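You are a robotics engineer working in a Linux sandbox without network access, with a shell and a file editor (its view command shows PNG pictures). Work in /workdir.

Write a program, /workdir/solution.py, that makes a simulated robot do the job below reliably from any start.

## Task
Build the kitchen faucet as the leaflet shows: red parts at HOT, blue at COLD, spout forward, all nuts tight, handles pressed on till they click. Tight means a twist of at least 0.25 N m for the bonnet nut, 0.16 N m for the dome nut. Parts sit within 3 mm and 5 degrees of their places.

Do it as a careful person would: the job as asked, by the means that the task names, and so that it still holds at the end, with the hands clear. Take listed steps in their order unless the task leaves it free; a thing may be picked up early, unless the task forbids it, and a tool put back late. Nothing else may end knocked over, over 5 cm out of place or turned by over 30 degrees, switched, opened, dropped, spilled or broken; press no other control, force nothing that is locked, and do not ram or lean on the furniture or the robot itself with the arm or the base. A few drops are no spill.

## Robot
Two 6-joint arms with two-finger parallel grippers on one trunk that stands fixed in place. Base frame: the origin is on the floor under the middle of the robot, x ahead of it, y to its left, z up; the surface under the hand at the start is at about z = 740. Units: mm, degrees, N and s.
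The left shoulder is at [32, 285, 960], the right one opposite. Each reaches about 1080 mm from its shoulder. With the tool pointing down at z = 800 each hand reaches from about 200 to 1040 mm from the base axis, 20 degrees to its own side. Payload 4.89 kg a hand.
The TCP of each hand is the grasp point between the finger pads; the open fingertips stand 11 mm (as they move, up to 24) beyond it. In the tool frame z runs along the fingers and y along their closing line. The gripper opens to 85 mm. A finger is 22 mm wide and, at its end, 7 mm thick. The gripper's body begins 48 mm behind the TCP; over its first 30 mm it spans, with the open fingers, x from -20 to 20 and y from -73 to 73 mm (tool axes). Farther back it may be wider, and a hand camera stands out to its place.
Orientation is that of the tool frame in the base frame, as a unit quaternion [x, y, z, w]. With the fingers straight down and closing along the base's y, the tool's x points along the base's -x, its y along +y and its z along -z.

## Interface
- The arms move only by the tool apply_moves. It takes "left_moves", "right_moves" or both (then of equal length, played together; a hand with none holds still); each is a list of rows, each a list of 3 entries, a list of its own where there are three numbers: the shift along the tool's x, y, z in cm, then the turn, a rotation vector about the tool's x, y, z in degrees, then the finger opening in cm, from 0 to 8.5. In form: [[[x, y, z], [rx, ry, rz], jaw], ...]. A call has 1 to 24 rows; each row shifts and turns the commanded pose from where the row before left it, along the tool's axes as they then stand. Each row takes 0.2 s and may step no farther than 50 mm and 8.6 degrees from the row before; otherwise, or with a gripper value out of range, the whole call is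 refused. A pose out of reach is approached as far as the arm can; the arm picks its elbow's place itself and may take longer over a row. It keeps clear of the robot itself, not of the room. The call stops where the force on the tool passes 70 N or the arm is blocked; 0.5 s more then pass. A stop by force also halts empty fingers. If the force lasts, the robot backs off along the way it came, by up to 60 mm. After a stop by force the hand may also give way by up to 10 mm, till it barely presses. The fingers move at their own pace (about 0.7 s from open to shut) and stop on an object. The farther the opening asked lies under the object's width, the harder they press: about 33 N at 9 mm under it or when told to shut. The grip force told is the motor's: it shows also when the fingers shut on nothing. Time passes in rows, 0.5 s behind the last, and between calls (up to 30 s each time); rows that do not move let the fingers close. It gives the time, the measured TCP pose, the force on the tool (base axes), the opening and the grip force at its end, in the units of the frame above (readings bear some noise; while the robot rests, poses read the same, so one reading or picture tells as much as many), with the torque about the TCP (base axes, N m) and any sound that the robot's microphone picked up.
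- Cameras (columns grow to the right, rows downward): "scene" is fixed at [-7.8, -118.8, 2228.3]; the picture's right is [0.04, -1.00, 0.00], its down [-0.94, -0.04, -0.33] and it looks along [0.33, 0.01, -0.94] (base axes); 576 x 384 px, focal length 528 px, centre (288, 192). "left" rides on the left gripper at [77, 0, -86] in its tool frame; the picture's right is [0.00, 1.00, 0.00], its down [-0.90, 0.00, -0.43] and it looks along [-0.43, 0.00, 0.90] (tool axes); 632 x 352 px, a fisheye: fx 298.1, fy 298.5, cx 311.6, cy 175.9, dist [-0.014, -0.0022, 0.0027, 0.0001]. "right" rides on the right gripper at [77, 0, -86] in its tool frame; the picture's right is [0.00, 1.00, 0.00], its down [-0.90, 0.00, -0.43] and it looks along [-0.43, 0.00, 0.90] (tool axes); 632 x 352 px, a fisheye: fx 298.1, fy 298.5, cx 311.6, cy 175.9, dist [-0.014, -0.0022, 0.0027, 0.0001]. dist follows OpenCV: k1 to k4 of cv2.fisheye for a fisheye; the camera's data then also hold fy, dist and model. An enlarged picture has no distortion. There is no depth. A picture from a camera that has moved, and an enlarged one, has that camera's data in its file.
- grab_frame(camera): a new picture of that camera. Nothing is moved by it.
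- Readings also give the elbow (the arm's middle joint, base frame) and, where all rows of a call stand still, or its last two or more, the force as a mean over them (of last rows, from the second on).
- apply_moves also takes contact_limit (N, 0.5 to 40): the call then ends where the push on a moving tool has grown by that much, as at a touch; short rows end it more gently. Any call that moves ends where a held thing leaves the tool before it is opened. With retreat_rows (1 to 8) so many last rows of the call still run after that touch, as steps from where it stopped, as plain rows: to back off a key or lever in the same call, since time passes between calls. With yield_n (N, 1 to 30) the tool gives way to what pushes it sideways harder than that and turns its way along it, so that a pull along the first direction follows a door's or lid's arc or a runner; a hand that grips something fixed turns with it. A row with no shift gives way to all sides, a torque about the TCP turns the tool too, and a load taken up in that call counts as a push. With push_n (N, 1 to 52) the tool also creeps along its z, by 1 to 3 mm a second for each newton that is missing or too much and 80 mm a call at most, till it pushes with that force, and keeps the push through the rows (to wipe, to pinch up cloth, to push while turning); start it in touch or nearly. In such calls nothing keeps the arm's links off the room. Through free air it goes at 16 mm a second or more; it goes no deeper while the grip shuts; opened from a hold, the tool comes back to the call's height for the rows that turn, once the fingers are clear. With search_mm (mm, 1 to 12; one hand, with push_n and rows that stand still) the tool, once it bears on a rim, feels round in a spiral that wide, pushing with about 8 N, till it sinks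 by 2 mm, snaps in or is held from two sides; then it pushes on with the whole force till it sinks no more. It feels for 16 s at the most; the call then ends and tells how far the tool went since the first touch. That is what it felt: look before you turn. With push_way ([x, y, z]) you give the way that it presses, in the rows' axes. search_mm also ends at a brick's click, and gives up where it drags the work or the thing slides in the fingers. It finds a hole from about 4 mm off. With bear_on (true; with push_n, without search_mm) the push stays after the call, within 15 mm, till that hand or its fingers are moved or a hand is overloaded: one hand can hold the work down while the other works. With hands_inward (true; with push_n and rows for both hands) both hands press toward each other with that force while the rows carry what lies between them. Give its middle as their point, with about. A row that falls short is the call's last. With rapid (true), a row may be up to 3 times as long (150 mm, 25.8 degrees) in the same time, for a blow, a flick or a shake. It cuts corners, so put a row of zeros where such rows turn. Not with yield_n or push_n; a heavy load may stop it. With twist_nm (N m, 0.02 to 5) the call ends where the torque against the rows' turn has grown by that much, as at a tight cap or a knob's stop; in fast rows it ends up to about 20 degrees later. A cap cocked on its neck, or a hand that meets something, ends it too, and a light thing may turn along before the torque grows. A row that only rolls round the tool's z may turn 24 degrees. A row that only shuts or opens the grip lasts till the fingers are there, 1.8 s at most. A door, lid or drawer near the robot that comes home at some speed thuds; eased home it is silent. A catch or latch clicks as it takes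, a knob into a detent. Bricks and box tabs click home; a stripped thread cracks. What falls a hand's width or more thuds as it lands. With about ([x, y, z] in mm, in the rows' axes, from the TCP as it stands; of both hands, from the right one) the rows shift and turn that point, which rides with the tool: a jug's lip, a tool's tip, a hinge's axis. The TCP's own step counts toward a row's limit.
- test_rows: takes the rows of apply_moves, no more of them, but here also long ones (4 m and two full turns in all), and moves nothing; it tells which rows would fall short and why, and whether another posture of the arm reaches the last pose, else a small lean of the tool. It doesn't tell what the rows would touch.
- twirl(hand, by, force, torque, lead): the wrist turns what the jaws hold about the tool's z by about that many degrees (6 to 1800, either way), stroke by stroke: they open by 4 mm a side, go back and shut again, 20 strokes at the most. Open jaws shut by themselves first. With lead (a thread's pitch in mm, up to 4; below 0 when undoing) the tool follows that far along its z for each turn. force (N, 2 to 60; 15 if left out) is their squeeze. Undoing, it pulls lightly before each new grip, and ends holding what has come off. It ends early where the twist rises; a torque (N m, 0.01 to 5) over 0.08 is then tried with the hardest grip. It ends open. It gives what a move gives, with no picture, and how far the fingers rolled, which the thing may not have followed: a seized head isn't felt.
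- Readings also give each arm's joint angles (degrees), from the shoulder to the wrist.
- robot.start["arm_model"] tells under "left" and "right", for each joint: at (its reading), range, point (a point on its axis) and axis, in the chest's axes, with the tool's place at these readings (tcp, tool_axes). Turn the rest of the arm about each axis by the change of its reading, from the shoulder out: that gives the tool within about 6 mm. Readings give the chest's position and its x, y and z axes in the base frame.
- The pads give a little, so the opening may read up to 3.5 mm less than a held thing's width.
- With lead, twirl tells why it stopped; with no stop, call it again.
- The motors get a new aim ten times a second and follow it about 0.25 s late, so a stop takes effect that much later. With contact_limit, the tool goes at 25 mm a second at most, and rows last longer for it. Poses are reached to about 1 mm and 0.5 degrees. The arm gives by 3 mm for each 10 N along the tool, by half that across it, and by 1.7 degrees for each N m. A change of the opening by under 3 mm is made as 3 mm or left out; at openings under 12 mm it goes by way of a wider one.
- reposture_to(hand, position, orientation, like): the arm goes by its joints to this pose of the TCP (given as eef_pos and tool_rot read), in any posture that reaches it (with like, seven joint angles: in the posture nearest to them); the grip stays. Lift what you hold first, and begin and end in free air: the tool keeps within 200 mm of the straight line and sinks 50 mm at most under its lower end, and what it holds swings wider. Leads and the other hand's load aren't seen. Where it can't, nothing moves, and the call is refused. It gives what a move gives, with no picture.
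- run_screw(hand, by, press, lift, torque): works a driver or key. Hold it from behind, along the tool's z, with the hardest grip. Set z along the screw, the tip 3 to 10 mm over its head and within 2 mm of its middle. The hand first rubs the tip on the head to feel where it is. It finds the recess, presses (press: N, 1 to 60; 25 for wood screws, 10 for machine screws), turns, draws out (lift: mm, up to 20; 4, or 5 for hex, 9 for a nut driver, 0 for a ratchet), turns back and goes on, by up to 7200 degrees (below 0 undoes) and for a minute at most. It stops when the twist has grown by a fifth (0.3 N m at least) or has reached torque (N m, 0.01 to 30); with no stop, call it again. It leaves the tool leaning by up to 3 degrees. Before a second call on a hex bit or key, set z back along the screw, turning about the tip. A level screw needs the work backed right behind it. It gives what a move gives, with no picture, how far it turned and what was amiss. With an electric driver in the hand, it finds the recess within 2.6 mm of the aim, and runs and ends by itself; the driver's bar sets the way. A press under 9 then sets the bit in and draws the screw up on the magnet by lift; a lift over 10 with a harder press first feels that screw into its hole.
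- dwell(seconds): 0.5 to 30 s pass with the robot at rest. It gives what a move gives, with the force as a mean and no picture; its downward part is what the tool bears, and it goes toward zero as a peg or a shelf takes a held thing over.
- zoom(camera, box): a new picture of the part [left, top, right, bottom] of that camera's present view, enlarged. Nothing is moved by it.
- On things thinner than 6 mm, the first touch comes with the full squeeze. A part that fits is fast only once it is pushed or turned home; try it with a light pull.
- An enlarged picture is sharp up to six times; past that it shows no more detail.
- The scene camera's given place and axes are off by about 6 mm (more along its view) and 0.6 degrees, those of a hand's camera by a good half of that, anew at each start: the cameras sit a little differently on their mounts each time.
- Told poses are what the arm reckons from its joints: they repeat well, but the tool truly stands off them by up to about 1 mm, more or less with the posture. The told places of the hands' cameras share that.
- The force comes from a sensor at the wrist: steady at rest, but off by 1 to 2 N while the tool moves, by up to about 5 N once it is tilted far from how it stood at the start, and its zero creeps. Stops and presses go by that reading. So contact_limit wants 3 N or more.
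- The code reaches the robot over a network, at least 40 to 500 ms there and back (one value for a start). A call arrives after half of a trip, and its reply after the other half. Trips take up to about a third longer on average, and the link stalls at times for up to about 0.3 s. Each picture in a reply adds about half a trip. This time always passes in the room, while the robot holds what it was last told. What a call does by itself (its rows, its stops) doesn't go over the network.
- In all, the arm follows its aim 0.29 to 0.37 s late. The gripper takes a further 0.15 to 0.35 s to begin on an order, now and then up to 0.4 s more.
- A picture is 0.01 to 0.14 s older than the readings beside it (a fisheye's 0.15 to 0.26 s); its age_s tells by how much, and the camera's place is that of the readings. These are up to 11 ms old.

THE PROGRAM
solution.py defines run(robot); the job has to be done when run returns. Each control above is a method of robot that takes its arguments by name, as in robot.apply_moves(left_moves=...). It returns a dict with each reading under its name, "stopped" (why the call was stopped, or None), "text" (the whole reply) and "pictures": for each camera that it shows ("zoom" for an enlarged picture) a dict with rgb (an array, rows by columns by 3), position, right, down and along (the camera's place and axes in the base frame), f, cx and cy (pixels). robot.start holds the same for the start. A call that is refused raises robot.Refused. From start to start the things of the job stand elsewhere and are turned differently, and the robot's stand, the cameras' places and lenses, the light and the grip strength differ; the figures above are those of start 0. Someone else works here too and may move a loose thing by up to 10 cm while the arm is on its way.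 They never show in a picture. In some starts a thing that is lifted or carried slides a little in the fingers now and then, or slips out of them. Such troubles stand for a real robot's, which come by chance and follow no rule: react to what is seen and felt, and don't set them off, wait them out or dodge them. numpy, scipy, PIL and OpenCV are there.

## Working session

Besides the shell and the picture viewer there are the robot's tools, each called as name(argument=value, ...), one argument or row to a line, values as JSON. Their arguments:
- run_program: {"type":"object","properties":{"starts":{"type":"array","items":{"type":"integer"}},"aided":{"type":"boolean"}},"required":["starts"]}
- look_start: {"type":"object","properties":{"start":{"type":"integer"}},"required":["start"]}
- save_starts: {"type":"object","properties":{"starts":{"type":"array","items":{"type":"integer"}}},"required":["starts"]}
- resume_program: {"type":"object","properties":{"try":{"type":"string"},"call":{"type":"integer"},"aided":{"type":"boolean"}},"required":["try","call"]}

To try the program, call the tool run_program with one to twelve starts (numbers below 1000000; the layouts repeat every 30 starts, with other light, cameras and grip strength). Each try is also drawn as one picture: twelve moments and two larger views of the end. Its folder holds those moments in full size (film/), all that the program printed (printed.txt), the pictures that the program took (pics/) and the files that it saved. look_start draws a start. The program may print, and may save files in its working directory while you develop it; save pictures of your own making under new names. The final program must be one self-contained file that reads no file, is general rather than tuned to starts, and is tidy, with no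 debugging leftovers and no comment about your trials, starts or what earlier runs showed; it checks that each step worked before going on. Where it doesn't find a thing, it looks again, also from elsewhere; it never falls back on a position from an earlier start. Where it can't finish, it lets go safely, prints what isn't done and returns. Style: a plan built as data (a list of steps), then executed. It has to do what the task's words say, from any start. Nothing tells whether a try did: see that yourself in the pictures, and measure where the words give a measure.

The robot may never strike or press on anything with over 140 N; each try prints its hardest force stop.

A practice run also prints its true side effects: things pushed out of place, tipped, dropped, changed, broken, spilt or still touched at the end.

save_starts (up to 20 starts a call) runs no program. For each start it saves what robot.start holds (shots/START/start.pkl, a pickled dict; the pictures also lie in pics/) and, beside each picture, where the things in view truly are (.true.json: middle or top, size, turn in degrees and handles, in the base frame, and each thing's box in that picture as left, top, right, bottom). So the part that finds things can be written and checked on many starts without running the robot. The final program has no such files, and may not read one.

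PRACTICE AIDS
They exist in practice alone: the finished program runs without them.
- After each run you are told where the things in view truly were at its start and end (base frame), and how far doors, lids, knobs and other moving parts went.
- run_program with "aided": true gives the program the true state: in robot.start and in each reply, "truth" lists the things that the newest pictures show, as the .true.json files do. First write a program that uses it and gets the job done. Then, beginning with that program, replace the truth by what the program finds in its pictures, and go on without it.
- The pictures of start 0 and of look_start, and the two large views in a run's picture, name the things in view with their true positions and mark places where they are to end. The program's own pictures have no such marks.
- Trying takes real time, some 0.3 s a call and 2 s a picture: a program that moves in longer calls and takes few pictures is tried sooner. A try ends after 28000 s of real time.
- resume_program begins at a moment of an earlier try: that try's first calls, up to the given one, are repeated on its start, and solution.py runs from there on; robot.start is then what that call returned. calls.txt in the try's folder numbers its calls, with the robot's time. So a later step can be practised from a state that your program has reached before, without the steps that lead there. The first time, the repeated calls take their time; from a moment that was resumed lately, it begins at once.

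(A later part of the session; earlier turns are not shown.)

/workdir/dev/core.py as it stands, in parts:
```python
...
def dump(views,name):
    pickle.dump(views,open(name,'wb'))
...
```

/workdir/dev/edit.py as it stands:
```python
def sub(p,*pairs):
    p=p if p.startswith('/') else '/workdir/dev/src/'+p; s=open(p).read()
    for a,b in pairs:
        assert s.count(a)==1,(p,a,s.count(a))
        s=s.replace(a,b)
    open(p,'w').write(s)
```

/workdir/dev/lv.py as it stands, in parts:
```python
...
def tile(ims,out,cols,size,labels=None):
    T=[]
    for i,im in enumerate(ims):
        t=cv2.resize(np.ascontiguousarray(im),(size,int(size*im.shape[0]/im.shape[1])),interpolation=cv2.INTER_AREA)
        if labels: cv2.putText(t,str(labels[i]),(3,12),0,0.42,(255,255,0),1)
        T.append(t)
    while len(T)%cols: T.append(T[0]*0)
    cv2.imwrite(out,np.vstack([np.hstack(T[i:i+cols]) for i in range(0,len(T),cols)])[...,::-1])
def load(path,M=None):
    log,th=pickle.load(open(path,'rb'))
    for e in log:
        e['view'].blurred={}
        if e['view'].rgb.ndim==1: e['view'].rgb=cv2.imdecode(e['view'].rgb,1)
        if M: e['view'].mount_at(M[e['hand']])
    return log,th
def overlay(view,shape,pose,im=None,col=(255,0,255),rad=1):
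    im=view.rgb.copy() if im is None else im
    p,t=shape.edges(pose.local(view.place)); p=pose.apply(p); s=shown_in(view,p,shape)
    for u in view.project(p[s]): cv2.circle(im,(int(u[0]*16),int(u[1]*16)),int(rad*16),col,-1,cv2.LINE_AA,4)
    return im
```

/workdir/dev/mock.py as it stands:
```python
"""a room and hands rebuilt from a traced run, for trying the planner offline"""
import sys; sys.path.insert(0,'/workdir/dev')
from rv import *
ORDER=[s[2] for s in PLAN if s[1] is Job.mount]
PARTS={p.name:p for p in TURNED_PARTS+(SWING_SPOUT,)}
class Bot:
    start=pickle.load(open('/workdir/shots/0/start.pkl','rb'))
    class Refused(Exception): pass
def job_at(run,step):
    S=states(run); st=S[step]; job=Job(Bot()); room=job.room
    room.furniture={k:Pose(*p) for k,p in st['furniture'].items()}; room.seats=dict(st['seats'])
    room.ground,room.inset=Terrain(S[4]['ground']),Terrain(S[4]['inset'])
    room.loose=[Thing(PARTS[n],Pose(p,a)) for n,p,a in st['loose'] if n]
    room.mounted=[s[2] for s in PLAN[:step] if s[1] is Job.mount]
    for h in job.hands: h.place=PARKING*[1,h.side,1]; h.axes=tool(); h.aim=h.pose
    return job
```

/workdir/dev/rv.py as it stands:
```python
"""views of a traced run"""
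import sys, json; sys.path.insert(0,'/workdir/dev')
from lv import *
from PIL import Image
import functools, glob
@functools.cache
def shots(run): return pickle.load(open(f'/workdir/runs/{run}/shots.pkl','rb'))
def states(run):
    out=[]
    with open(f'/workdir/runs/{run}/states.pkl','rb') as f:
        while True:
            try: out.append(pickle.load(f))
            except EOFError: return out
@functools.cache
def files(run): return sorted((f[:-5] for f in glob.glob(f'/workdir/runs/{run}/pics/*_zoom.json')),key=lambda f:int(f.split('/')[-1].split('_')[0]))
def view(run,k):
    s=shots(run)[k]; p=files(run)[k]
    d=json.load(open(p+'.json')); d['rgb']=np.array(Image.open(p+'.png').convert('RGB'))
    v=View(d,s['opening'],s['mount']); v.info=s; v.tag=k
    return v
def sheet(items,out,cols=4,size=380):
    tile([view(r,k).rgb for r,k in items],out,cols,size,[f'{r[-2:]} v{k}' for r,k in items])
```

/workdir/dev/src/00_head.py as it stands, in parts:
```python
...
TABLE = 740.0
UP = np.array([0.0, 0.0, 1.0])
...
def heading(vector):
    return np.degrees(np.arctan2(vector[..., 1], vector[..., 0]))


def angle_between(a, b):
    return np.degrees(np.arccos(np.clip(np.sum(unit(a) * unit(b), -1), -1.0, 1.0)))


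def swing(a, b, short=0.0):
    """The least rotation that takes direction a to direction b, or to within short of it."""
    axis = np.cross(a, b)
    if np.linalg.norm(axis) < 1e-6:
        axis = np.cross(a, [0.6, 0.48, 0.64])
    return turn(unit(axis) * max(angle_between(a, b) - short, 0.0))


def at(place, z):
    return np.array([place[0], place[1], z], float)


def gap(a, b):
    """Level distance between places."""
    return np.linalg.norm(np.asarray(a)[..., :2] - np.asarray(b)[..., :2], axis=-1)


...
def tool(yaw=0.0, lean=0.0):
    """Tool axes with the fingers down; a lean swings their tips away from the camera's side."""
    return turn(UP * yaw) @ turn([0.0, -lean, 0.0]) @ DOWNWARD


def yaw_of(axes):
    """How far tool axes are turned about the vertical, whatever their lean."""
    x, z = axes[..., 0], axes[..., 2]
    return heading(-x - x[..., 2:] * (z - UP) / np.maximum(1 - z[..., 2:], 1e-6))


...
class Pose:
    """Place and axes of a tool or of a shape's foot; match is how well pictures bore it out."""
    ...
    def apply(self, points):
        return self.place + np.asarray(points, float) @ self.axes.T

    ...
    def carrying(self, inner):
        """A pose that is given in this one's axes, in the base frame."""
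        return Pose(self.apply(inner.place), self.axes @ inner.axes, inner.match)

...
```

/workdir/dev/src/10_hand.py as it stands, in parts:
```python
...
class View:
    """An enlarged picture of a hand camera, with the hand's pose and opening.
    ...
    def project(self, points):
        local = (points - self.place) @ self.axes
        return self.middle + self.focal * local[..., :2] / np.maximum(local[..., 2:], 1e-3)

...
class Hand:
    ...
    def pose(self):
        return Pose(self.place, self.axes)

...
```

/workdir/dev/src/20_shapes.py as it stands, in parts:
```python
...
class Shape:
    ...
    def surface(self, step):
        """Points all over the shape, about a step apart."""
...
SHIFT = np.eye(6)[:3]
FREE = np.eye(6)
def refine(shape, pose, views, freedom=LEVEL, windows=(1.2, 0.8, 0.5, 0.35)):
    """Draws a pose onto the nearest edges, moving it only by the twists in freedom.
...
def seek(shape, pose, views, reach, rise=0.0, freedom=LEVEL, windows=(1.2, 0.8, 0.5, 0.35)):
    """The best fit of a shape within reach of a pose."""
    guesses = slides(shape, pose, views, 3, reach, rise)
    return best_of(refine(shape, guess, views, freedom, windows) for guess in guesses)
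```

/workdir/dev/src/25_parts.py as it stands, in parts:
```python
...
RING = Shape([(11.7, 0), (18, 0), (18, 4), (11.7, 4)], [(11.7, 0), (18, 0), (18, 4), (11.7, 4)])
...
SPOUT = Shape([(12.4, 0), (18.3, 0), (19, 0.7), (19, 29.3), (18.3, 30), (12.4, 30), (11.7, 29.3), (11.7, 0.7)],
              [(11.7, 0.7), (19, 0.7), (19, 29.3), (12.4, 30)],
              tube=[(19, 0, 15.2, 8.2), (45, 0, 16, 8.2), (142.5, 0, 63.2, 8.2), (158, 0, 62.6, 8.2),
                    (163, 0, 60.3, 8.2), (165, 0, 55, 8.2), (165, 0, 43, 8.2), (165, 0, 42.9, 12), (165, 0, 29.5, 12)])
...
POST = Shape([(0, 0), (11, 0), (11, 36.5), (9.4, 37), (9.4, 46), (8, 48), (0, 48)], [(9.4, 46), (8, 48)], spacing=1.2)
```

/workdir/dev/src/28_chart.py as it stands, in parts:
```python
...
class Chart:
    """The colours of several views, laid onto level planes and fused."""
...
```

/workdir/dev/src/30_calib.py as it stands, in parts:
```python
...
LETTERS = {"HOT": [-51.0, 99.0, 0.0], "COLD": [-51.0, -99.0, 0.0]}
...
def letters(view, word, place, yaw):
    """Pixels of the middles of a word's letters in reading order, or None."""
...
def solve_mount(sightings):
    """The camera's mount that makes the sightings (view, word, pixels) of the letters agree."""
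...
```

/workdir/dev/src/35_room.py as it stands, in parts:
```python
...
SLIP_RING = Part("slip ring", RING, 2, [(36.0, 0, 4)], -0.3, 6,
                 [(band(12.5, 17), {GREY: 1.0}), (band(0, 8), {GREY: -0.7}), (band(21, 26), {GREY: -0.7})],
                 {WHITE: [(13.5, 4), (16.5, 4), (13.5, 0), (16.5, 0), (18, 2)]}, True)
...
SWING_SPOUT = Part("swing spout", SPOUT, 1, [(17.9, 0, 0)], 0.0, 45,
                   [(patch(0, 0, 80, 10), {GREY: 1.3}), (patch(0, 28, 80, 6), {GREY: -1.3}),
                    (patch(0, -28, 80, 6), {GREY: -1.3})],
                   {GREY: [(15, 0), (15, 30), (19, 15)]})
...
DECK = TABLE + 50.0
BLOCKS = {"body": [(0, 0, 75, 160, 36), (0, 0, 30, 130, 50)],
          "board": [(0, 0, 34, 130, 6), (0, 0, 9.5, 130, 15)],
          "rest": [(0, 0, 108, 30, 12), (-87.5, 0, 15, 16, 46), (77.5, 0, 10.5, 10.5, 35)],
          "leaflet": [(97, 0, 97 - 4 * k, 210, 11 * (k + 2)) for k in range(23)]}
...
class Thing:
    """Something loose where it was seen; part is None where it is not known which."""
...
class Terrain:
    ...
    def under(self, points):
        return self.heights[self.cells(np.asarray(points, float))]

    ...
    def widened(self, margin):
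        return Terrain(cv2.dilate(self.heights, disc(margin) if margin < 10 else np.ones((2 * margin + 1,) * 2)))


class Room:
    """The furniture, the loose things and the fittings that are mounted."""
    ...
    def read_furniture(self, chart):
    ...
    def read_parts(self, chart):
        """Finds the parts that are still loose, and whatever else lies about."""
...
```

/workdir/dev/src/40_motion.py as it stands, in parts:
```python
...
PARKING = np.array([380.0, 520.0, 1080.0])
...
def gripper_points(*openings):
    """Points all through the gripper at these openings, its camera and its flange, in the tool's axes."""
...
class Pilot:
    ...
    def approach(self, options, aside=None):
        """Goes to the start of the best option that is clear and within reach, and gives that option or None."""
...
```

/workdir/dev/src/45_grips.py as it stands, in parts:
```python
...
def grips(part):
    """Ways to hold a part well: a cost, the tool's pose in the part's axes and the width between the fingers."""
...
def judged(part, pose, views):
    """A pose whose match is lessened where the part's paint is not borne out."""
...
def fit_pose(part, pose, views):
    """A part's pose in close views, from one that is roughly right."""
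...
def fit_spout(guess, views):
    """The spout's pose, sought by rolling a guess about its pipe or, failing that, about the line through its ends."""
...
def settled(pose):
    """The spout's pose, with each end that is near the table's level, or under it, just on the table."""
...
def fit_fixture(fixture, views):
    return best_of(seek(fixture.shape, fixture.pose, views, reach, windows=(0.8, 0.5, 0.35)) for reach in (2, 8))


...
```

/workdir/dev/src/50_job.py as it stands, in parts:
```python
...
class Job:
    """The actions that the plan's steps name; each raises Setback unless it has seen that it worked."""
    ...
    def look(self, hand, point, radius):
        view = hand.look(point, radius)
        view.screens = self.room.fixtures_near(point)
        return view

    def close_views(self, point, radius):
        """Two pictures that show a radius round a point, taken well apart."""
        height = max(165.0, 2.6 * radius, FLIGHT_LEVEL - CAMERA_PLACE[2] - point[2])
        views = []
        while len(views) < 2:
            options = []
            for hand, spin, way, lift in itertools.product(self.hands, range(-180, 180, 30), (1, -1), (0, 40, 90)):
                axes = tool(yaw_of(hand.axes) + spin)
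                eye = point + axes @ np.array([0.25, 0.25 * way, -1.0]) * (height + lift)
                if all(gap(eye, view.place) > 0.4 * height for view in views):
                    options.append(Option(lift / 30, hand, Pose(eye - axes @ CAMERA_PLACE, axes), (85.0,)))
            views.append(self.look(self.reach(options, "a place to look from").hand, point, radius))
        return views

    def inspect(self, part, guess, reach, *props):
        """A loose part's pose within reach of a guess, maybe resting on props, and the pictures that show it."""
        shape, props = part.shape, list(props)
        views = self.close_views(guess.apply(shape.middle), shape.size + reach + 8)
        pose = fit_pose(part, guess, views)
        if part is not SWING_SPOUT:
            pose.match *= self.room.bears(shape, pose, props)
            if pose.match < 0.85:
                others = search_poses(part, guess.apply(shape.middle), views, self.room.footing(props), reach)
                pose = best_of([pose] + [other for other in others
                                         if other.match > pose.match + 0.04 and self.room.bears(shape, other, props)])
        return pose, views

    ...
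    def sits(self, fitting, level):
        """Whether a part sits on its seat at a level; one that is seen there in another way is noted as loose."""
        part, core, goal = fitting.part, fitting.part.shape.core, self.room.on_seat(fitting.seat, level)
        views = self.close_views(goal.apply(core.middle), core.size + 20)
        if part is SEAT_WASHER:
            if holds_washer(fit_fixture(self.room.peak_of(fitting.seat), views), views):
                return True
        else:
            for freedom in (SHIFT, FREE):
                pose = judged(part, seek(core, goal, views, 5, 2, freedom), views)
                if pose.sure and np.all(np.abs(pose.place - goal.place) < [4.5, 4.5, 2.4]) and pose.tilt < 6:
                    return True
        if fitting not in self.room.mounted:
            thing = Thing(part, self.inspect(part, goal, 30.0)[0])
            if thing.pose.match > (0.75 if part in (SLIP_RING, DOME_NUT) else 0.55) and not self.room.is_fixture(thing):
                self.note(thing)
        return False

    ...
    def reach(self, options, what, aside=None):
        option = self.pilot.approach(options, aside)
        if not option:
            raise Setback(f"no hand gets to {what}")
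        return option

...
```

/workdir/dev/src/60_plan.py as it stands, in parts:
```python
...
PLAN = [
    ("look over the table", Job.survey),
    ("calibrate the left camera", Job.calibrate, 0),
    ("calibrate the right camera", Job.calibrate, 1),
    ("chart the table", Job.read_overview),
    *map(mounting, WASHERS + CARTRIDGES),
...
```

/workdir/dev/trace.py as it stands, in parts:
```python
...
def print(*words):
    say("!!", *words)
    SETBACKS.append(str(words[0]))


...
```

```bash
cd /workdir; cat > dev/cv.py <<'E'
"""views and a room from a clean run's pictures"""
import sys; sys.path.insert(0,'/workdir/dev')
from mock import *
np.set_printoptions(precision=1,suppress=True,linewidth=200)
def raw(run,k,mount=np.zeros(6),opening=85.0):
    p=files(run)[k]; d=json.load(open(p+'.json')); d['rgb']=np.array(Image.open(p+'.png').convert('RGB'))
    return View(d,opening,mount)
def mounts(run):
    room=Room(); room.read_furniture(Chart([raw(run,k) for k in range(12)])); body=room.furniture['body']
    places={w:body.apply(p) for w,p in LETTERS.items()}; out=[]
    for first,side in ((12,1),(21,-1)):
        near,far=sorted(places,key=lambda w:gap(places[w],[32,285*side])); S=[]
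        for k,w in enumerate([*places,*places,far,far,near,near,near]):
            v=raw(run,first+k); px=letters(v,w,places[w],heading(body.axes[:,0]))
            if px is not None: S.append((v,w,px))
        out.append(solve_mount(S))
    return out
def job_from(run,first,step,M):
    job=Job(Bot()); job.room.mounted=[]
    C=Chart([raw(run,first+k,M[k//6]) for k in range(12)])
    job.room.read_furniture(C); job.room.mounted=[s[2] for s in PLAN[:step] if s[1] is Job.mount]; job.room.read_parts(C)
    for h,m in zip(job.hands,M): h.place=PARKING*[1,h.side,1]; h.axes=tool(); h.aim=h.pose; h.mount=m
    return job
E
python3 - <<'E'
import sys; sys.path.insert(0,'/workdir/dev')
from cv import *
run='038_start219'; M=mounts(run); print(np.round(M,2)); n=len(files(run))
for k in range(n-20,n): v=raw(run,k); print(k,v.tool_place,round(float(yaw_of(v.tool_axes))),end=' | ')
job=job_from(run,n-18,20,M)
print([(t.part and t.part.name,t.pose.place,round(t.pose.match,2)) for t in job.room.loose], {k:(p.place,round(float(heading(p.axes[:,0])))) for k,p in job.room.furniture.items()})
th=[t for t in job.room.loose if t.part is SWING_SPOUT][0]
V=[raw(run,k,M[1]) for k in (n-2,n-1)]
th.pose=fit_pose(SWING_SPOUT,th.pose,V); print(th.pose,th.middle)
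pickle.dump((M,th.pose.place,th.pose.axes,{k:(p.place,p.axes) for k,p in job.room.furniture.items()}),open('/tmp/s219.pkl','wb'))
ims=[]
for v in V:
    im=overlay(v,SPOUT,th.pose); R=job.room.furniture['rest']
    for x,y,hx,hy,h in BLOCKS['rest']:
        c=R.apply([[x+a*hx,y+b*hy,0] for a,b in ((1,1),(1,-1),(-1,-1),(-1,1))]); c[:,2]=TABLE+h
        cv2.polylines(im,[v.project(c).astype(np.int32)],True,(0,255,255),1)
    ims.append(im)
tile(ims,'/tmp/t.png',2,600)
E
```

```text
[[ 4.4 -1.8  2.6  0.   0.1 -0.2]
 [ 5.  -0.5 -2.  -0.2  0.  -0.3]]
314 [ 324.5 -369.1 1003.6] -90 | 315 [ 491.5 -369.7 1004. ] -90 | 316 [ 292.9  394.9 1080.2] 0 | 317 [ 493.3  395.5 1079.3] 0 | 318 [ 692.6  394.3 1080.3] 0 | 319 [ 692.2  105.4 1080. ] 0 | 320 [ 493.5  105.7 1079.4] 0 | 321 [ 292.1  104.7 1080.5] 0 | 322 [ 293.  -396.7 1079.5] 0 | 323 [ 493.3 -395.2 1080. ] 0 | 324 [ 693.3 -395.8 1079.7] 0 | 325 [ 693.8 -104.6 1078.6] 0 | 326 [ 493.3 -105.4 1080.7] 0 | 327 [ 294.1 -105.8 1079.5] 0 | 328 [509.  -27.1 887.7] 0 | 329 [509.1  55.6 888.4] 0 | 330 [ 373.   -79.3 1127.9] 0 | 331 [ 373.2  112.2 1127.8] 0 | 332 [ 325.1 -370.  1004.5] -90 | 333 [ 491.4 -369.1 1002.8] -90 | [('swing spout', array([ 498. , -371.3,  768. ]), 0.67), ('slip ring', array([268., 142., 755.]), 1.0), ('dome nut', array([342., 452., 740.]), 0.98)] {'body': (array([474.,  14., 776.]), -2), 'board': (array([268., 106., 747.]), -1), 'rest': (array([ 476., -410.,  752.]), 10), 'leaflet': (array([634.,  62., 740.]), 5)}
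Pose(place=array([ 501. , -363.4,  745.2]), axes=array([[-0.8,  0. , -0.5],
       [-0.5,  0. ,  0.8],
       [ 0. ,  1. , -0. ]]), match=0.9800896046635993) [ 410.4 -374.1  748.1]
```

View /tmp/t.png

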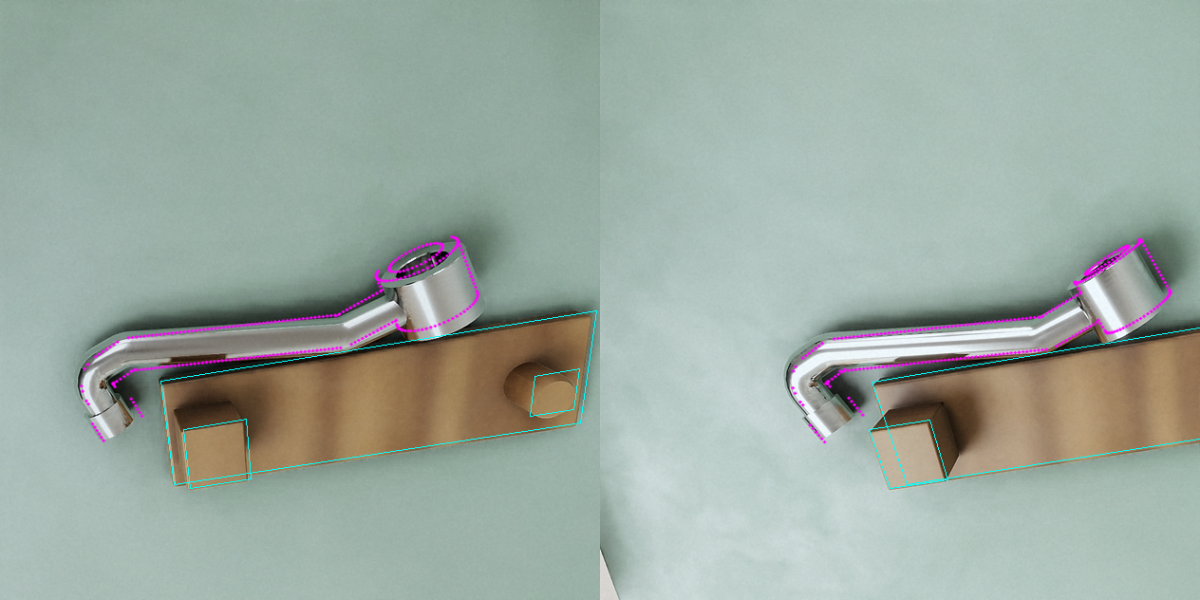

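```bash
cd /workdir; python3 - <<'E'
import sys; sys.path.insert(0,'/workdir/dev')
from cv import *
run='038_start219'; M,pl,ax,F=pickle.load(open('/tmp/s219.pkl','rb')); n=len(files(run))
p=Pose(pl,ax); pts=p.apply(SPOUT.surface(3.0)); print(pts[:,2].min(), p.place, p.apply(SPOUT.middle), SPOUT.middle, np.round(ax,2).tolist())
q=settled(p); print(q.place, q.apply(SPOUT.surface(3.0))[:,2].min())
job=job_from(run,n-18,20,M); th=[t for t in job.room.loose if t.part is SWING_SPOUT][0]
V=[raw(run,k,M[1]) for k in (n-2,n-1)]
r=fit_spout(th.pose,V); print('raw',r.place,r.apply(SPOUT.middle),r.match); q=settled(r); print(q.place,q.apply(SPOUT.middle))
import inspect; print(inspect.getsource(settled)); print(inspect.getsource(fit_pose)[:300])
E
```

```text
725.8874832490649 [ 501.  -363.4  745.2] [ 410.4 -374.1  748.1] [82.5  0.  39.1] [[-0.85, 0.03, -0.53], [-0.53, 0.03, 0.85], [0.04, 1.0, -0.01]]
[ 499.6 -364.1  759.5] 739.9991641679013
raw [ 498.5 -364.6  758.7] [ 409.  -374.8  744.1] 0.9800896046635993
[ 501.  -363.4  745.2] [ 410.4 -374.1  748.1]
def settled(pose):
    """The spout's pose, with each end that is near the table's level, or under it, just on the table."""
    points, far = pose.apply(SPOUT.surface(3.0)), SPOUT.surface(3.0)[:, 0] > SPOUT.middle[0]
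    ends = [end[end[:, 2].argmin()] for end in (points[~far], points[far])]
    hub, outlet = (at(end, TABLE) if end[2] < TABLE + 4 else end for end in ends)
    rotation = swing(ends[1] - ends[0], outlet - hub)
    return Pose(hub + rotation @ (pose.place - ends[0]), rotation @ pose.axes, pose.match)

def fit_pose(part, pose, views):
    """A part's pose in close views, from one that is roughly right."""
    shape = part.shape
    if part is SWING_SPOUT:
        return settled(fit_spout(pose, views))
    upright = judged(part, seek(shape, Pose(pose.place), views, 8, 4, SHIFT), views)
    free = j
```

```bash
cd /workdir; cat dev/t_sp6.py | head -40; python3 - <<'E'
import sys; sys.path.insert(0,'/workdir/dev')
from cv import *
run='038_start219'; M,pl,ax,F=pickle.load(open('/tmp/s219.pkl','rb')); n=len(files(run))
job=job_from(run,n-18,20,M); th=[t for t in job.room.loose if t.part is SWING_SPOUT][0]
V=[raw(run,k,M[1]) for k in (n-2,n-1)]
def settled2(pose):
    points=SPOUT.surface(3.0)
    ends=[end[end[:,2].argmin()] for end in map(pose.apply,(points[points[:,0]<20],points[points[:,0]>150]))]
    hub, outlet = (at(end, TABLE) if end[2] < TABLE + 4 else end for end in ends)
    rotation = swing(ends[1] - ends[0], outlet - hub)
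    return Pose(hub + rotation @ (pose.place - ends[0]), rotation @ pose.axes, pose.match)
r=fit_spout(th.pose,V); q=settled2(r); print(q.place,q.apply(SPOUT.middle),np.round(q.axes[2],2))
q=refine(SPOUT,q,V,FREE[[0,1,5]],(3,2,1.2)); print(q.place,q.apply(SPOUT.middle),q.match)
r=fit_spout(th.pose,V+[raw(run,n-4,M[0])]+[raw(run,n-18+6,M[1])]); print('more views',r.place,r.apply(SPOUT.middle),r.match,np.round(r.axes[2],2))
th.pose=q; pickle.dump((M,q.place,q.axes,F),open('/tmp/s219.pkl','wb'))
terrain=job.room.terrain(th); layers=[(terrain.widened(m),w,c) for m,w,c in ((1,500.0,1.0),(4,7.0,-1.5),(9,2.0,-1.5))]
rows=[]
for cost,grip,width in grips(SWING_SPOUT):
    if q.axes[2]@grip.axis<-0.63:
        pose=q.carrying(grip)
        for spare in (14,7):
            pts=pose.apply(gripper_points(width+spare,width)); pts=np.vstack([pts-s*40*pose.axis for s in (0,0.3,1)])
            d=[np.max(l.under(pts)-pts[:,2]) for l,_,_ in layers]
            rows.append((round(float(d[0]),1),round(float(cost),1),spare,grip.place.round(),round(float(angle_between(pose.axis,-UP)))))
rows.sort(key=lambda r:r[0]); print(len(rows)); [print(r) for r in rows[:8]]
E
```

```text
import sys,time; sys.path.insert(0,'/workdir/dev')
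from t_ch import *
HARD={('024_start66',578),('024_start66',1032),('025_start70',586),('026_start126',648),('026_start99',558),('027_start93',981),('028_start120',1420),('028_start125',1027),('029_start131',879),('029_start131',997),('031_start159',1070),('034_start25',560),('034_start25',516),('025_start69',635),('027_start93',802),('028_start121',785),('029_start131',835),('029_start131',1041),('034_start51',529),('034_start54',833)}
T=time.process_time(); C=sum((pickle.load(open(f'/tmp/sp{k}.pkl','rb')) for k in (0,1)),[]); ms=[]
C=[c for c in C if (c['run'],c['call']) in HARD][int(sys.argv[1])::2]
for c in C:
    V=[view(c['run'],c['k']+i) for i in (0,1)]; g=Pose(*c['guess'])
    p=fit_pose(SWING_SPOUT,g,V); d=p.apply([79,0,36.])-c['true']; ms.append(p.match)
    print(c['run'],c['call'],f"m{p.match:.2f}",d.round().astype(int),f"tilt {p.tilt:.0f} true {c['tilt']} guess {g.tilt:.0f}",flush=True)
print(len(C),'mean',round(np.mean(ms),3),'cpu each',round((time.process_time()-T)/len(C),1))
[ 500.6 -363.5  759.7] [ 410.1 -374.3  755.2] [-0.  1. -0.]
[ 497.6 -364.7  759.7] [ 406.7 -372.4  755.2] 0.8226220796548329
more views [ 498.4 -364.6  759. ] [ 409.  -374.9  744. ] 0.680629615304112 [-0.2  1.  -0. ]
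1504
(-6.5, 30.8, 14, array([32., 20., 23.]), 22)
(-6.5, 30.8, 7, array([32., 20., 23.]), 22)
(-6.5, 30.8, 14, array([32., 20., 23.]), 22)
(-6.5, 30.8, 7, array([32., 20., 23.]), 22)
(-5.9, 30.1, 7, array([32., 19., 25.]), 27)
(-5.9, 30.1, 7, array([32., 19., 25.]), 27)
(-5.5, 30.8, 7, array([55., 19., 31.]), 25)
(-4.9, 22.3, 14, array([65., 20., 34.]), 20)
```

```bash
cd /workdir; python3 - <<'E'
import sys; sys.path.insert(0,'/workdir/dev')
from cv import *
run='038_start219'; M,pl,ax,F=pickle.load(open('/tmp/s219.pkl','rb')); n=len(files(run))
V=[raw(run,k,M[1]) for k in (n-2,n-1)]
q=Pose(pl,ax); r=fit_spout(q,V); print(r.apply([79,0,36.]),r.match,q.apply([79,0,36.]))
ims=[]
for p in (q,r):
  for v in V:
    im=overlay(v,SPOUT,p); c=v.project(q.apply(SPOUT.middle)); ims.append(cv2.getRectSubPix(im,(520,240),tuple(map(float,c))))
tile(ims,'/tmp/t.png',2,640)
E
```

```text
[ 413.5 -375.6  744.7] 0.97689376942442 [ 411.3 -373.3  755.4]
```

View /tmp/t.png

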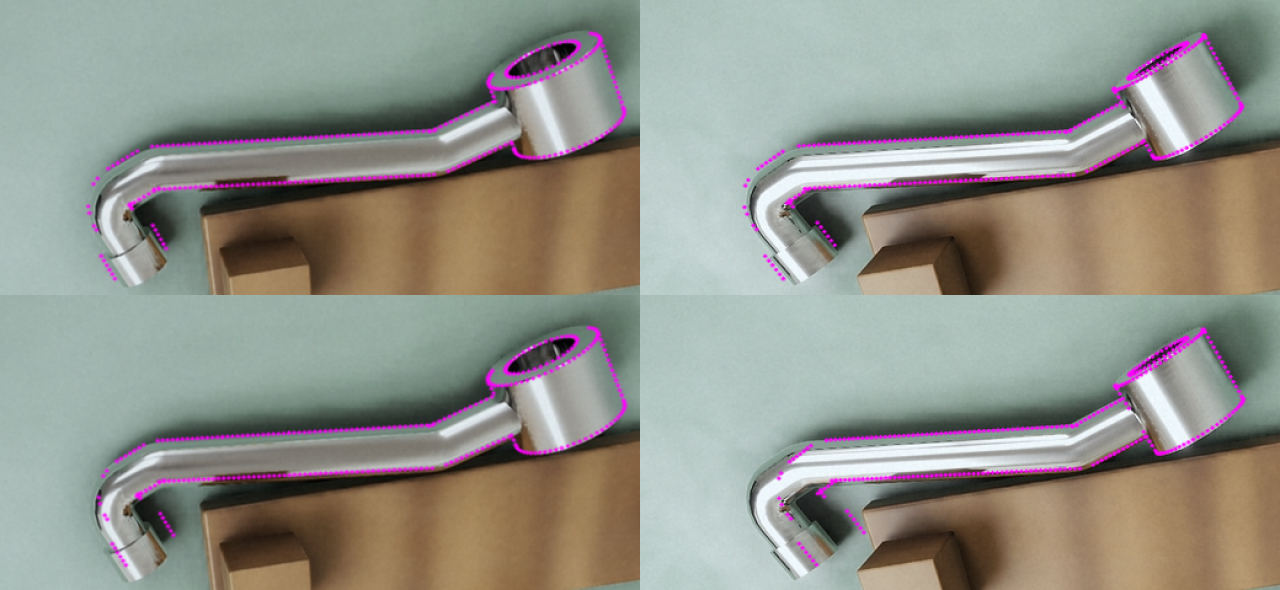

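```bash
cd /workdir; ls -la /tmp/sp0.pkl /tmp/sp1.pkl; python3 - <<'E'
import sys; sys.path.insert(0,'/workdir/dev')
from cv import *
print([ (t['name'],t['size']) for t in json.load(open('shots/0/pics/000_scene.true.json')) if 'spout' in t['name']] if isinstance(json.load(open('shots/0/pics/000_scene.true.json')),list) else str(json.load(open('shots/0/pics/000_scene.true.json')))[:100])
C=sum((pickle.load(open(f'/tmp/sp{k}.pkl','rb')) for k in (0,1)),[]); print(len(C),C[0].keys())
run='038_start219'; M,pl,ax,F=pickle.load(open('/tmp/s219.pkl','rb')); n=len(files(run))
V=[raw(run,k,M[1]) for k in (n-2,n-1)]; q=Pose(pl,ax)
x,z=np.meshgrid(np.arange(110,190,0.125),np.arange(85,15,-0.125)); P=q.apply(np.stack([x,0*x,z],-1)); ims=[]
for v in V:
    im=cv2.remap(v.rgb,*np.moveaxis(v.project(P).astype(np.float32),-1,0),cv2.INTER_CUBIC)
    for gx in range(110,190,10):
        for gz in range(20,85,10): cv2.circle(im,(int((gx-110)*8),int((85-gz)*8)),2,(255,0,0),-1)
    for a in SPOUT.tube[2:]: cv2.circle(im,(int((a[0]-110)*8),int((85-a[2])*8)),3,(255,0,255),-1)
    ims.append(im)
tile(ims,'/tmp/t.png',2,640)
E
```

```text
-rw-r--r-- 1 agent agent 17812 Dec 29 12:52 /tmp/sp0.pkl
-rw-r--r-- 1 agent agent 17516 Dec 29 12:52 /tmp/sp1.pkl
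{'time_s': 0.0, 'things': [{'name': 'faucet body', 'centre': [550.0, -6.0, 789.0], 'size': [320.0, 1
125 dict_keys(['run', 'call', 'true', 'tilt', 't0', 'm0', 'k', 'guess'])
```

View /tmp/t.png

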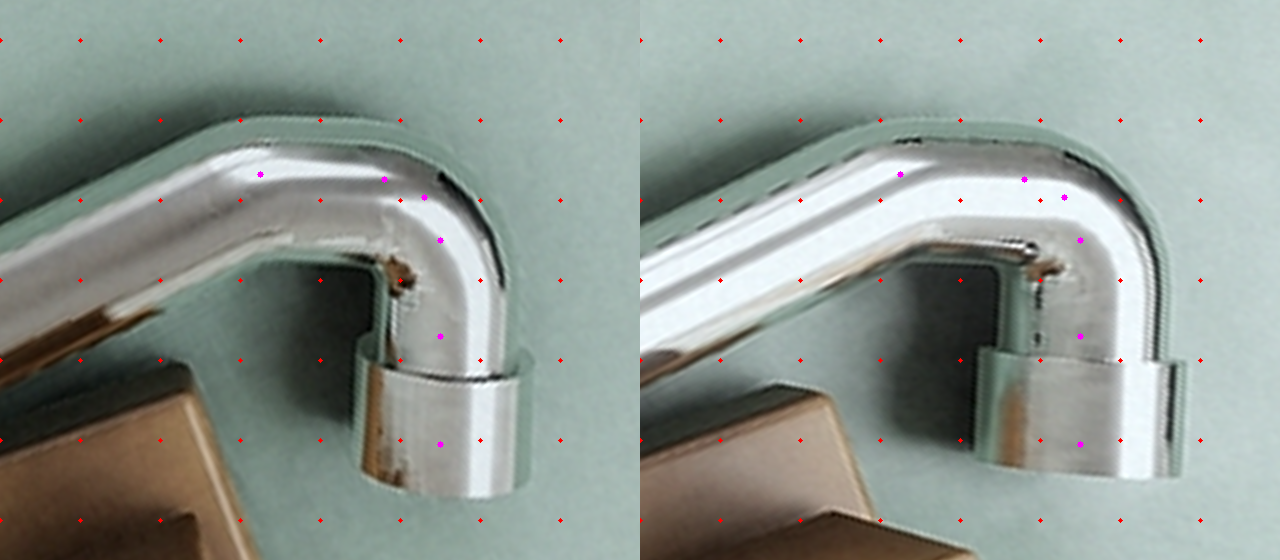

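```bash
cd /workdir; cat > dev/t_sp7.py <<'E'
import sys,time; sys.path.insert(0,'/workdir/dev')
from t_ch import *
C=pickle.load(open(f'/tmp/sp{sys.argv[1]}.pkl','rb')); out=[]
for c in C:
    V=[view(c['run'],c['k']+i) for i in (0,1)]
    p=fit_spout(Pose(*c['guess']),V); c['raw']=(p.place,p.axes,p.match); out.append(c)
pickle.dump(out,open(f'/tmp/spraw{sys.argv[1]}.pkl','wb'))
E
export OMP_NUM_THREADS=1 OPENBLAS_NUM_THREADS=1; (python3 dev/t_sp7.py 0 & python3 dev/t_sp7.py 1 & wait) > /tmp/sp7.log 2>&1 &
sleep 1; for s in 218 220 225; do echo $s; awk '$4=="zoom"{n++} {if($4=="twirl")print "  twirl call",$1,"pic",n}' runs/038_start$s/calls.txt | tail -4 | tr '\n' ' '; done; python3 - <<'E'
import sys; sys.path.insert(0,'/workdir/dev')
from cv import *
for s in (218,220,225):
    run=f'038_start{s}'; n=len(files(run)); J=[json.load(open(f+'.json')) for f in files(run)]
    sv=[k for k in range(n-11) if all(abs(J[k+i]['position'][2]-1166)<3 for i in range(12))]
    print(run,n,sv)
E
```

```text
218
  twirl call 302 pic 92   twirl call 695 pic 203   twirl call 696 pic 203   twirl call 732 pic 212 220
  twirl call 311 pic 92   twirl call 689 pic 201   twirl call 690 pic 201   twirl call 726 pic 210 225
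  twirl call 575 pic 165   twirl call 983 pic 282   twirl call 984 pic 282   twirl call 1020 pic 291 038_start218 216 [0, 151]
038_start220 214 [0, 152]
038_start225 295 [0, 42, 71, 95, 226]
```

```bash
cd /workdir; python3 - <<'E'
import sys; sys.path.insert(0,'/workdir/dev')
from cv import *
ims=[];L=[]
for s,k in ((218,151),(220,152),(225,226)):
    run=f'038_start{s}'
    for j in (k-3,k-2,k-1,k+12,k+13): ims.append(raw(run,j).rgb); L.append(f'{s} {j}')
tile([cv2.resize(i,(256,256),interpolation=cv2.INTER_AREA) for i in ims],'/tmp/t.png',5,256,L)
E
```

```text
(no output)
```

View /tmp/t.png

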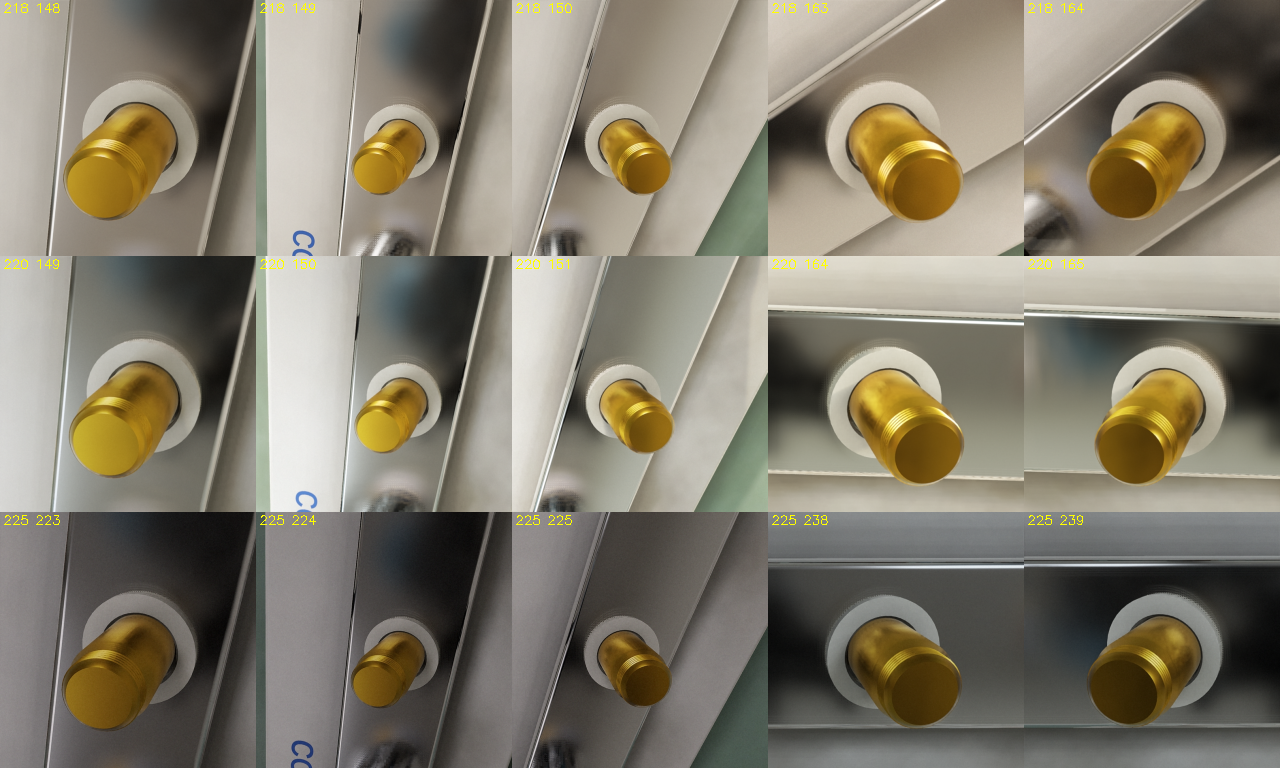

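```bash
cd /workdir; grep -h -A0 'sits?' runs/036_start17*/log.txt | grep -E '79[0-2]\.?[0-9]*\] |78[0-9]\.[0-9]\]' | awk '{print}' | cut -c1-100 | awk 'NR%3==0' | head -10; python3 - <<'E'
import sys; sys.path.insert(0,'/workdir/dev')
from cv import *
for s,k,post in ((218,151,(706.3,14.3)),(220,152,(544.8,16.2)),(225,226,(515.2,100.3))):
    run=f'038_start{s}'; M=mounts(run)
    for ks in ((k-4,k-3),(k+12,k+13)):
      best=None
      for m in M:
        V=[raw(run,j,m,45.0) for j in ks]; fx=Thing(None,Pose(at(post,DECK)),POST)
        for v in V: v.screens=[fx]
        p=fit_fixture(fx,V)
        if best is None or p.match>best[0].match: best=p,V,fx
      p,V,fx=best; fx.pose=p; goal=Pose(p.place); out=[]
      for fr in (SHIFT,FREE):
        r=seek(RING,goal,V,5,2,fr); out.append(f'{r.place-goal.place} t{r.tilt:.1f} raw {r.match:.2f} judged {judged(SLIP_RING,r,V).match:.2f}')
      print(s,ks,f'post {p.match:.2f}',' | '.join(out))
E
```

```text
[1298s c598]    sits? [482.2 -42.8 789.2] tilt 0.0 m 0.64 raw 0.87 v169,170 
[884s c505]    sits? [504.6 -31.1 789.8] tilt 0.0 m 0.84 raw 0.84 v148,149 
[917s c519]    sits? [569.8   9.4 787.8] tilt 0.0 m 0.76 raw 0.76 v151,152 
[947s c511]    sits? [537.4 -84.3 789.7] tilt 0.0 m 0.92 raw 0.92 v149,150 
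[1420s c876]    sits? [534.7 110.5 789.4] tilt 0.0 m 0.85 raw 0.85 v264,265 
[940s c508]    sits? [704.9 -81.6 789.7] tilt 0.0 m 0.89 raw 0.89 v147,148 
[974s c522]    sits? [773.5  80.3 789.6] tilt 0.0 m 0.81 raw 0.81 v150,151 
218 (147, 148) post 0.94 [ 0.  -0.4 -2.5] t0.0 raw 0.77 judged 0.77 | [ 0.  -0.4 -0.7] t6.2 raw 0.84 judged 0.84
218 (163, 164) post 0.89 [ 0.1 -0.3 -2.5] t0.0 raw 0.70 judged 0.70 | [ 0.1 -0.5 -1. ] t5.7 raw 0.75 judged 0.75
220 (148, 149) post 0.96 [ 0.3  0.1 -3. ] t0.0 raw 0.70 judged 0.70 | [ 0.3 -0.  -0.9] t6.1 raw 0.75 judged 0.75
220 (164, 165) post 0.90 [ 0.4  0.  -0.1] t0.0 raw 0.78 judged 0.78 | [ 0.5 -0.  -0.5] t6.6 raw 0.75 judged 0.75
225 (222, 223) post 0.95 [ 0.1 -0.3 -0.3] t0.0 raw 0.91 judged 0.91 | [ 0.1 -0.4  0.1] t7.4 raw 0.81 judged 0.81
225 (238, 239) post 0.92 [ 0.3 -0.2  0.2] t0.0 raw 0.86 judged 0.86 | [ 0.3 -0.2  0.1] t5.6 raw 0.85 judged 0.85
```

```bash
cd /workdir; python3 - <<'E'
import sys; sys.path.insert(0,'dev')
from edit import sub
sub('50_job.py',
('''                if pose.sure and np.all(np.abs(pose.place - goal.place) < [4.5, 4.5, 2.4]) and pose.tilt < 6:
''','''                place = at(pose.place, max(pose.place[2], DECK))  # its mirror image may draw a fit into the deck
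                if pose.sure and np.all(np.abs(place - goal.place) < [4.5, 4.5, 2.4]) and pose.tilt < 6:
'''),
('''    def close_views(self, point, radius):
        """Two pictures that show a radius round a point, taken well apart."""
''','''    def close_views(self, point, radius, count=2):
        """Pictures that show a radius round a point, taken well apart; two at least."""
'''),
('''        while len(views) < 2:
''','''        while len(views) < count:
'''),
('''            views.append(self.look(self.reach(options, "a place to look from").hand, point, radius))
        return views
''','''            option = self.reach(options, "a place to look from") if len(views) < 2 else self.pilot.approach(options)
            if not option:
                break
            views.append(self.look(option.hand, point, radius))
        return views
'''),
('''shape.size + reach + 8)
''','''shape.size + reach + 8, 3 if part is SWING_SPOUT else 2)
'''))
E
sleep 520; ls /tmp/spraw*; cat /tmp/sp7.log
```

```text
ls: cannot access '/tmp/spraw*': No such file or directory
```

```bash
cd /workdir; for i in $(seq 55); do [ -f /tmp/spraw0.pkl -a -f /tmp/spraw1.pkl ] && break; sleep 10; done; ls /tmp/spraw*; ps aux | grep t_sp7 | head -3 | cut -c1-120
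```

```text
/tmp/spraw0.pkl
/tmp/spraw1.pkl
agent     9943  0.0  0.0   4320  2648 ?        S    18:35   0:00 grep t_sp7
```

```bash
cd /workdir; cat > /tmp/cmp.py <<'E'
import sys; sys.path.insert(0,'/workdir/dev')
from cv import *
C=sum((pickle.load(open(f'/tmp/spraw{k}.pkl','rb')) for k in (0,1)),[])
def settled2(pose):
    points=SPOUT.surface(3.0)
    ends=[end[end[:,2].argmin()] for end in map(pose.apply,(points[points[:,0]<20],points[points[:,0]>150]))]
    hub, outlet = (at(end, TABLE) if end[2] < TABLE + 4 else end for end in ends)
    rotation = swing(ends[1] - ends[0], outlet - hub)
    return Pose(hub + rotation @ (pose.place - ends[0]), rotation @ pose.axes, pose.match)
E=[]
for c in C:
    r=Pose(*c['raw']); V=[view(c['run'],c['k']+i) for i in (0,1)]
    b=settled2(r); d=refine(SPOUT,b,V,FREE[[0,1,5]],(3,2,1.2)); 
    e=[p.apply([79,0,36.])-c['true'] for p in (r,settled(r),b,d)]; E.append(e)
    if max(np.linalg.norm(x) for x in e[1:])>3.5: print(c['run'],c['call'],f'm{r.match:.2f} {d.match:.2f}',*[x.round().astype(int) for x in e],'tilt',round(float(r.tilt)),c['tilt'])
E=np.array(E); ok=np.linalg.norm(E[:,2],axis=1)<20
for k,n in enumerate(('raw','old','new','new+refine')): print(n,np.sqrt((E[ok,k]**2).mean(0)).round(2),np.percentile(np.linalg.norm(E[ok,k],axis=1),[50,90,100]))
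E
python3 /tmp/cmp.py
```

```text
024_start66 1032 m0.67 0.46 [-3  1 -5] [-2  0  2] [-2  0  2] [-4  0  2] tilt 86 90
027_start90 898 m1.07 1.08 [ 2  1 -4] [ 1  1 -4] [ 2  1 -4] [ 2  1 -4] tilt 28 28
027_start93 981 m0.77 0.74 [ 0 -1 -4] [ 0 -1 -4] [ 0 -1 -4] [ 0  0 -4] tilt 87 91
028_start120 1305 m0.83 0.70 [ 3 -1 -4] [ 3 -1 -4] [ 3 -1 -2] [ 3  0 -2] tilt 90 90
028_start120 1420 m0.96 0.96 [ 3 -1 -3] [ 3 -1 -3] [ 3 -1 -2] [ 2 -1 -2] tilt 89 90
028_start121 715 m1.04 0.97 [ 2  0 -5] [ 2  0 -4] [ 2  0 -3] [ 1  0 -3] tilt 18 17
028_start125 1027 m0.44 0.07 [ 80 -79 -14] [ 50 -52   4] [ 67 -60  32] [ 67 -61  32] tilt 77 178
029_start131 879 m0.35 0.23 [-20   2   0] [-21   3   0] [-20   2   2] [-20   3   2] tilt 107 24
029_start131 997 m0.28 0.17 [  3   0 -28] [ -1   0 -22] [ 5 -1 -6] [ 6  0 -6] tilt 163 24
029_start131 1134 m0.39 0.25 [  4   3 -12] [ 6  3 -7] [ 6  3 -6] [ 4  4 -6] tilt 131 24
030_start151 518 m1.05 1.01 [ 1 -1 -5] [ 2  0 -4] [ 1  0 -3] [ 1  0 -3] tilt 18 17
031_start159 1070 m0.51 0.22 [ 18  18 -39] [ 20  26 -29] [18 18 -8] [17 18 -8] tilt 44 1
024_start61 521 m0.86 0.85 [ 2 -1 -5] [ 2 -1 -4] [ 2 -1 -3] [ 2 -1 -3] tilt 17 17
025_start67 592 m1.01 0.97 [ 0  1 -3] [ 0  2 -3] [ 0  2 -3] [ 0  2 -3] tilt 4 2
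026_start74 514 m0.98 0.98 [ 2  0 -5] [ 2  1 -4] [ 2  1 -3] [ 1  1 -3] tilt 18 17
026_start79 515 m0.94 0.97 [ 1  0 -5] [ 1  0 -4] [ 1  0 -3] [ 1 -1 -3] tilt 17 17
027_start90 827 m1.01 1.02 [ 1  1 -4] [ 1  2 -3] [ 1  2 -3] [-1  1 -3] tilt 18 17
027_start93 802 m0.74 0.74 [ 0 -1 -4] [ 0 -1 -4] [ 0 -1 -4] [ 0 -1 -4] tilt 92 91
028_start120 1370 m0.83 0.82 [ 3 -1 -5] [ 4 -1 -5] [ 3 -1 -3] [ 3  0 -3] tilt 90 90
028_start121 785 m0.27 0.23 [ 8 73  5] [ 8 73  5] [ 8 73  5] [ 8 73  5] tilt 169 90
028_start123 1350 m1.00 1.05 [ 1  1 -5] [ 1  1 -3] [ 1  1 -3] [ 0  1 -3] tilt 17 17
029_start131 835 m0.08 0.00 [  1   2 -10] [ 0  2 -8] [ 1  2 -9] [-1  1 -9] tilt 169 24
029_start131 953 m0.38 0.02 [-15   9  16] [ 2 14 28] [-4 12 37] [-2 13 37] tilt 122 24
029_start131 1041 m0.36 0.17 [  3   1 -20] [ 2  1 -9] [  3   1 -10] [  2   1 -10] tilt 154 24
029_start135 1477 m0.88 0.79 [ 2 -2 -2] [ 2 -2 -2] [ 2 -2 -1] [ 1 -2 -1] tilt 87 90
029_start157 1035 m1.05 0.94 [ 1 -2 -4] [ 1 -2 -4] [ 1 -2 -4] [ 2 -2 -4] tilt 98 96
030_start150 527 m0.94 0.90 [ 1  0 -5] [ 1  1 -4] [ 1  1 -3] [ 0  0 -3] tilt 18 17
031_start159 1114 m1.12 1.11 [ 1  0 -4] [ 1  0 -4] [ 1  0 -3] [ 1  0 -3] tilt 2 1
031_start161 906 m1.06 1.07 [-1  0 -4] [-1  0 -3] [-1  0 -3] [-1  0 -3] tilt 16 17
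raw [1.2 1.1 4.7] [ 3.3  5.4 28.6]
old [1.4 1.1 3.1] [ 2.3  4.2 22.5]
new [1.4 1.1 2.3] [ 2.3  3.5 10.2]
new+refine [1.2 1.1 2.3] [ 2.1  3.6 10.2]
```

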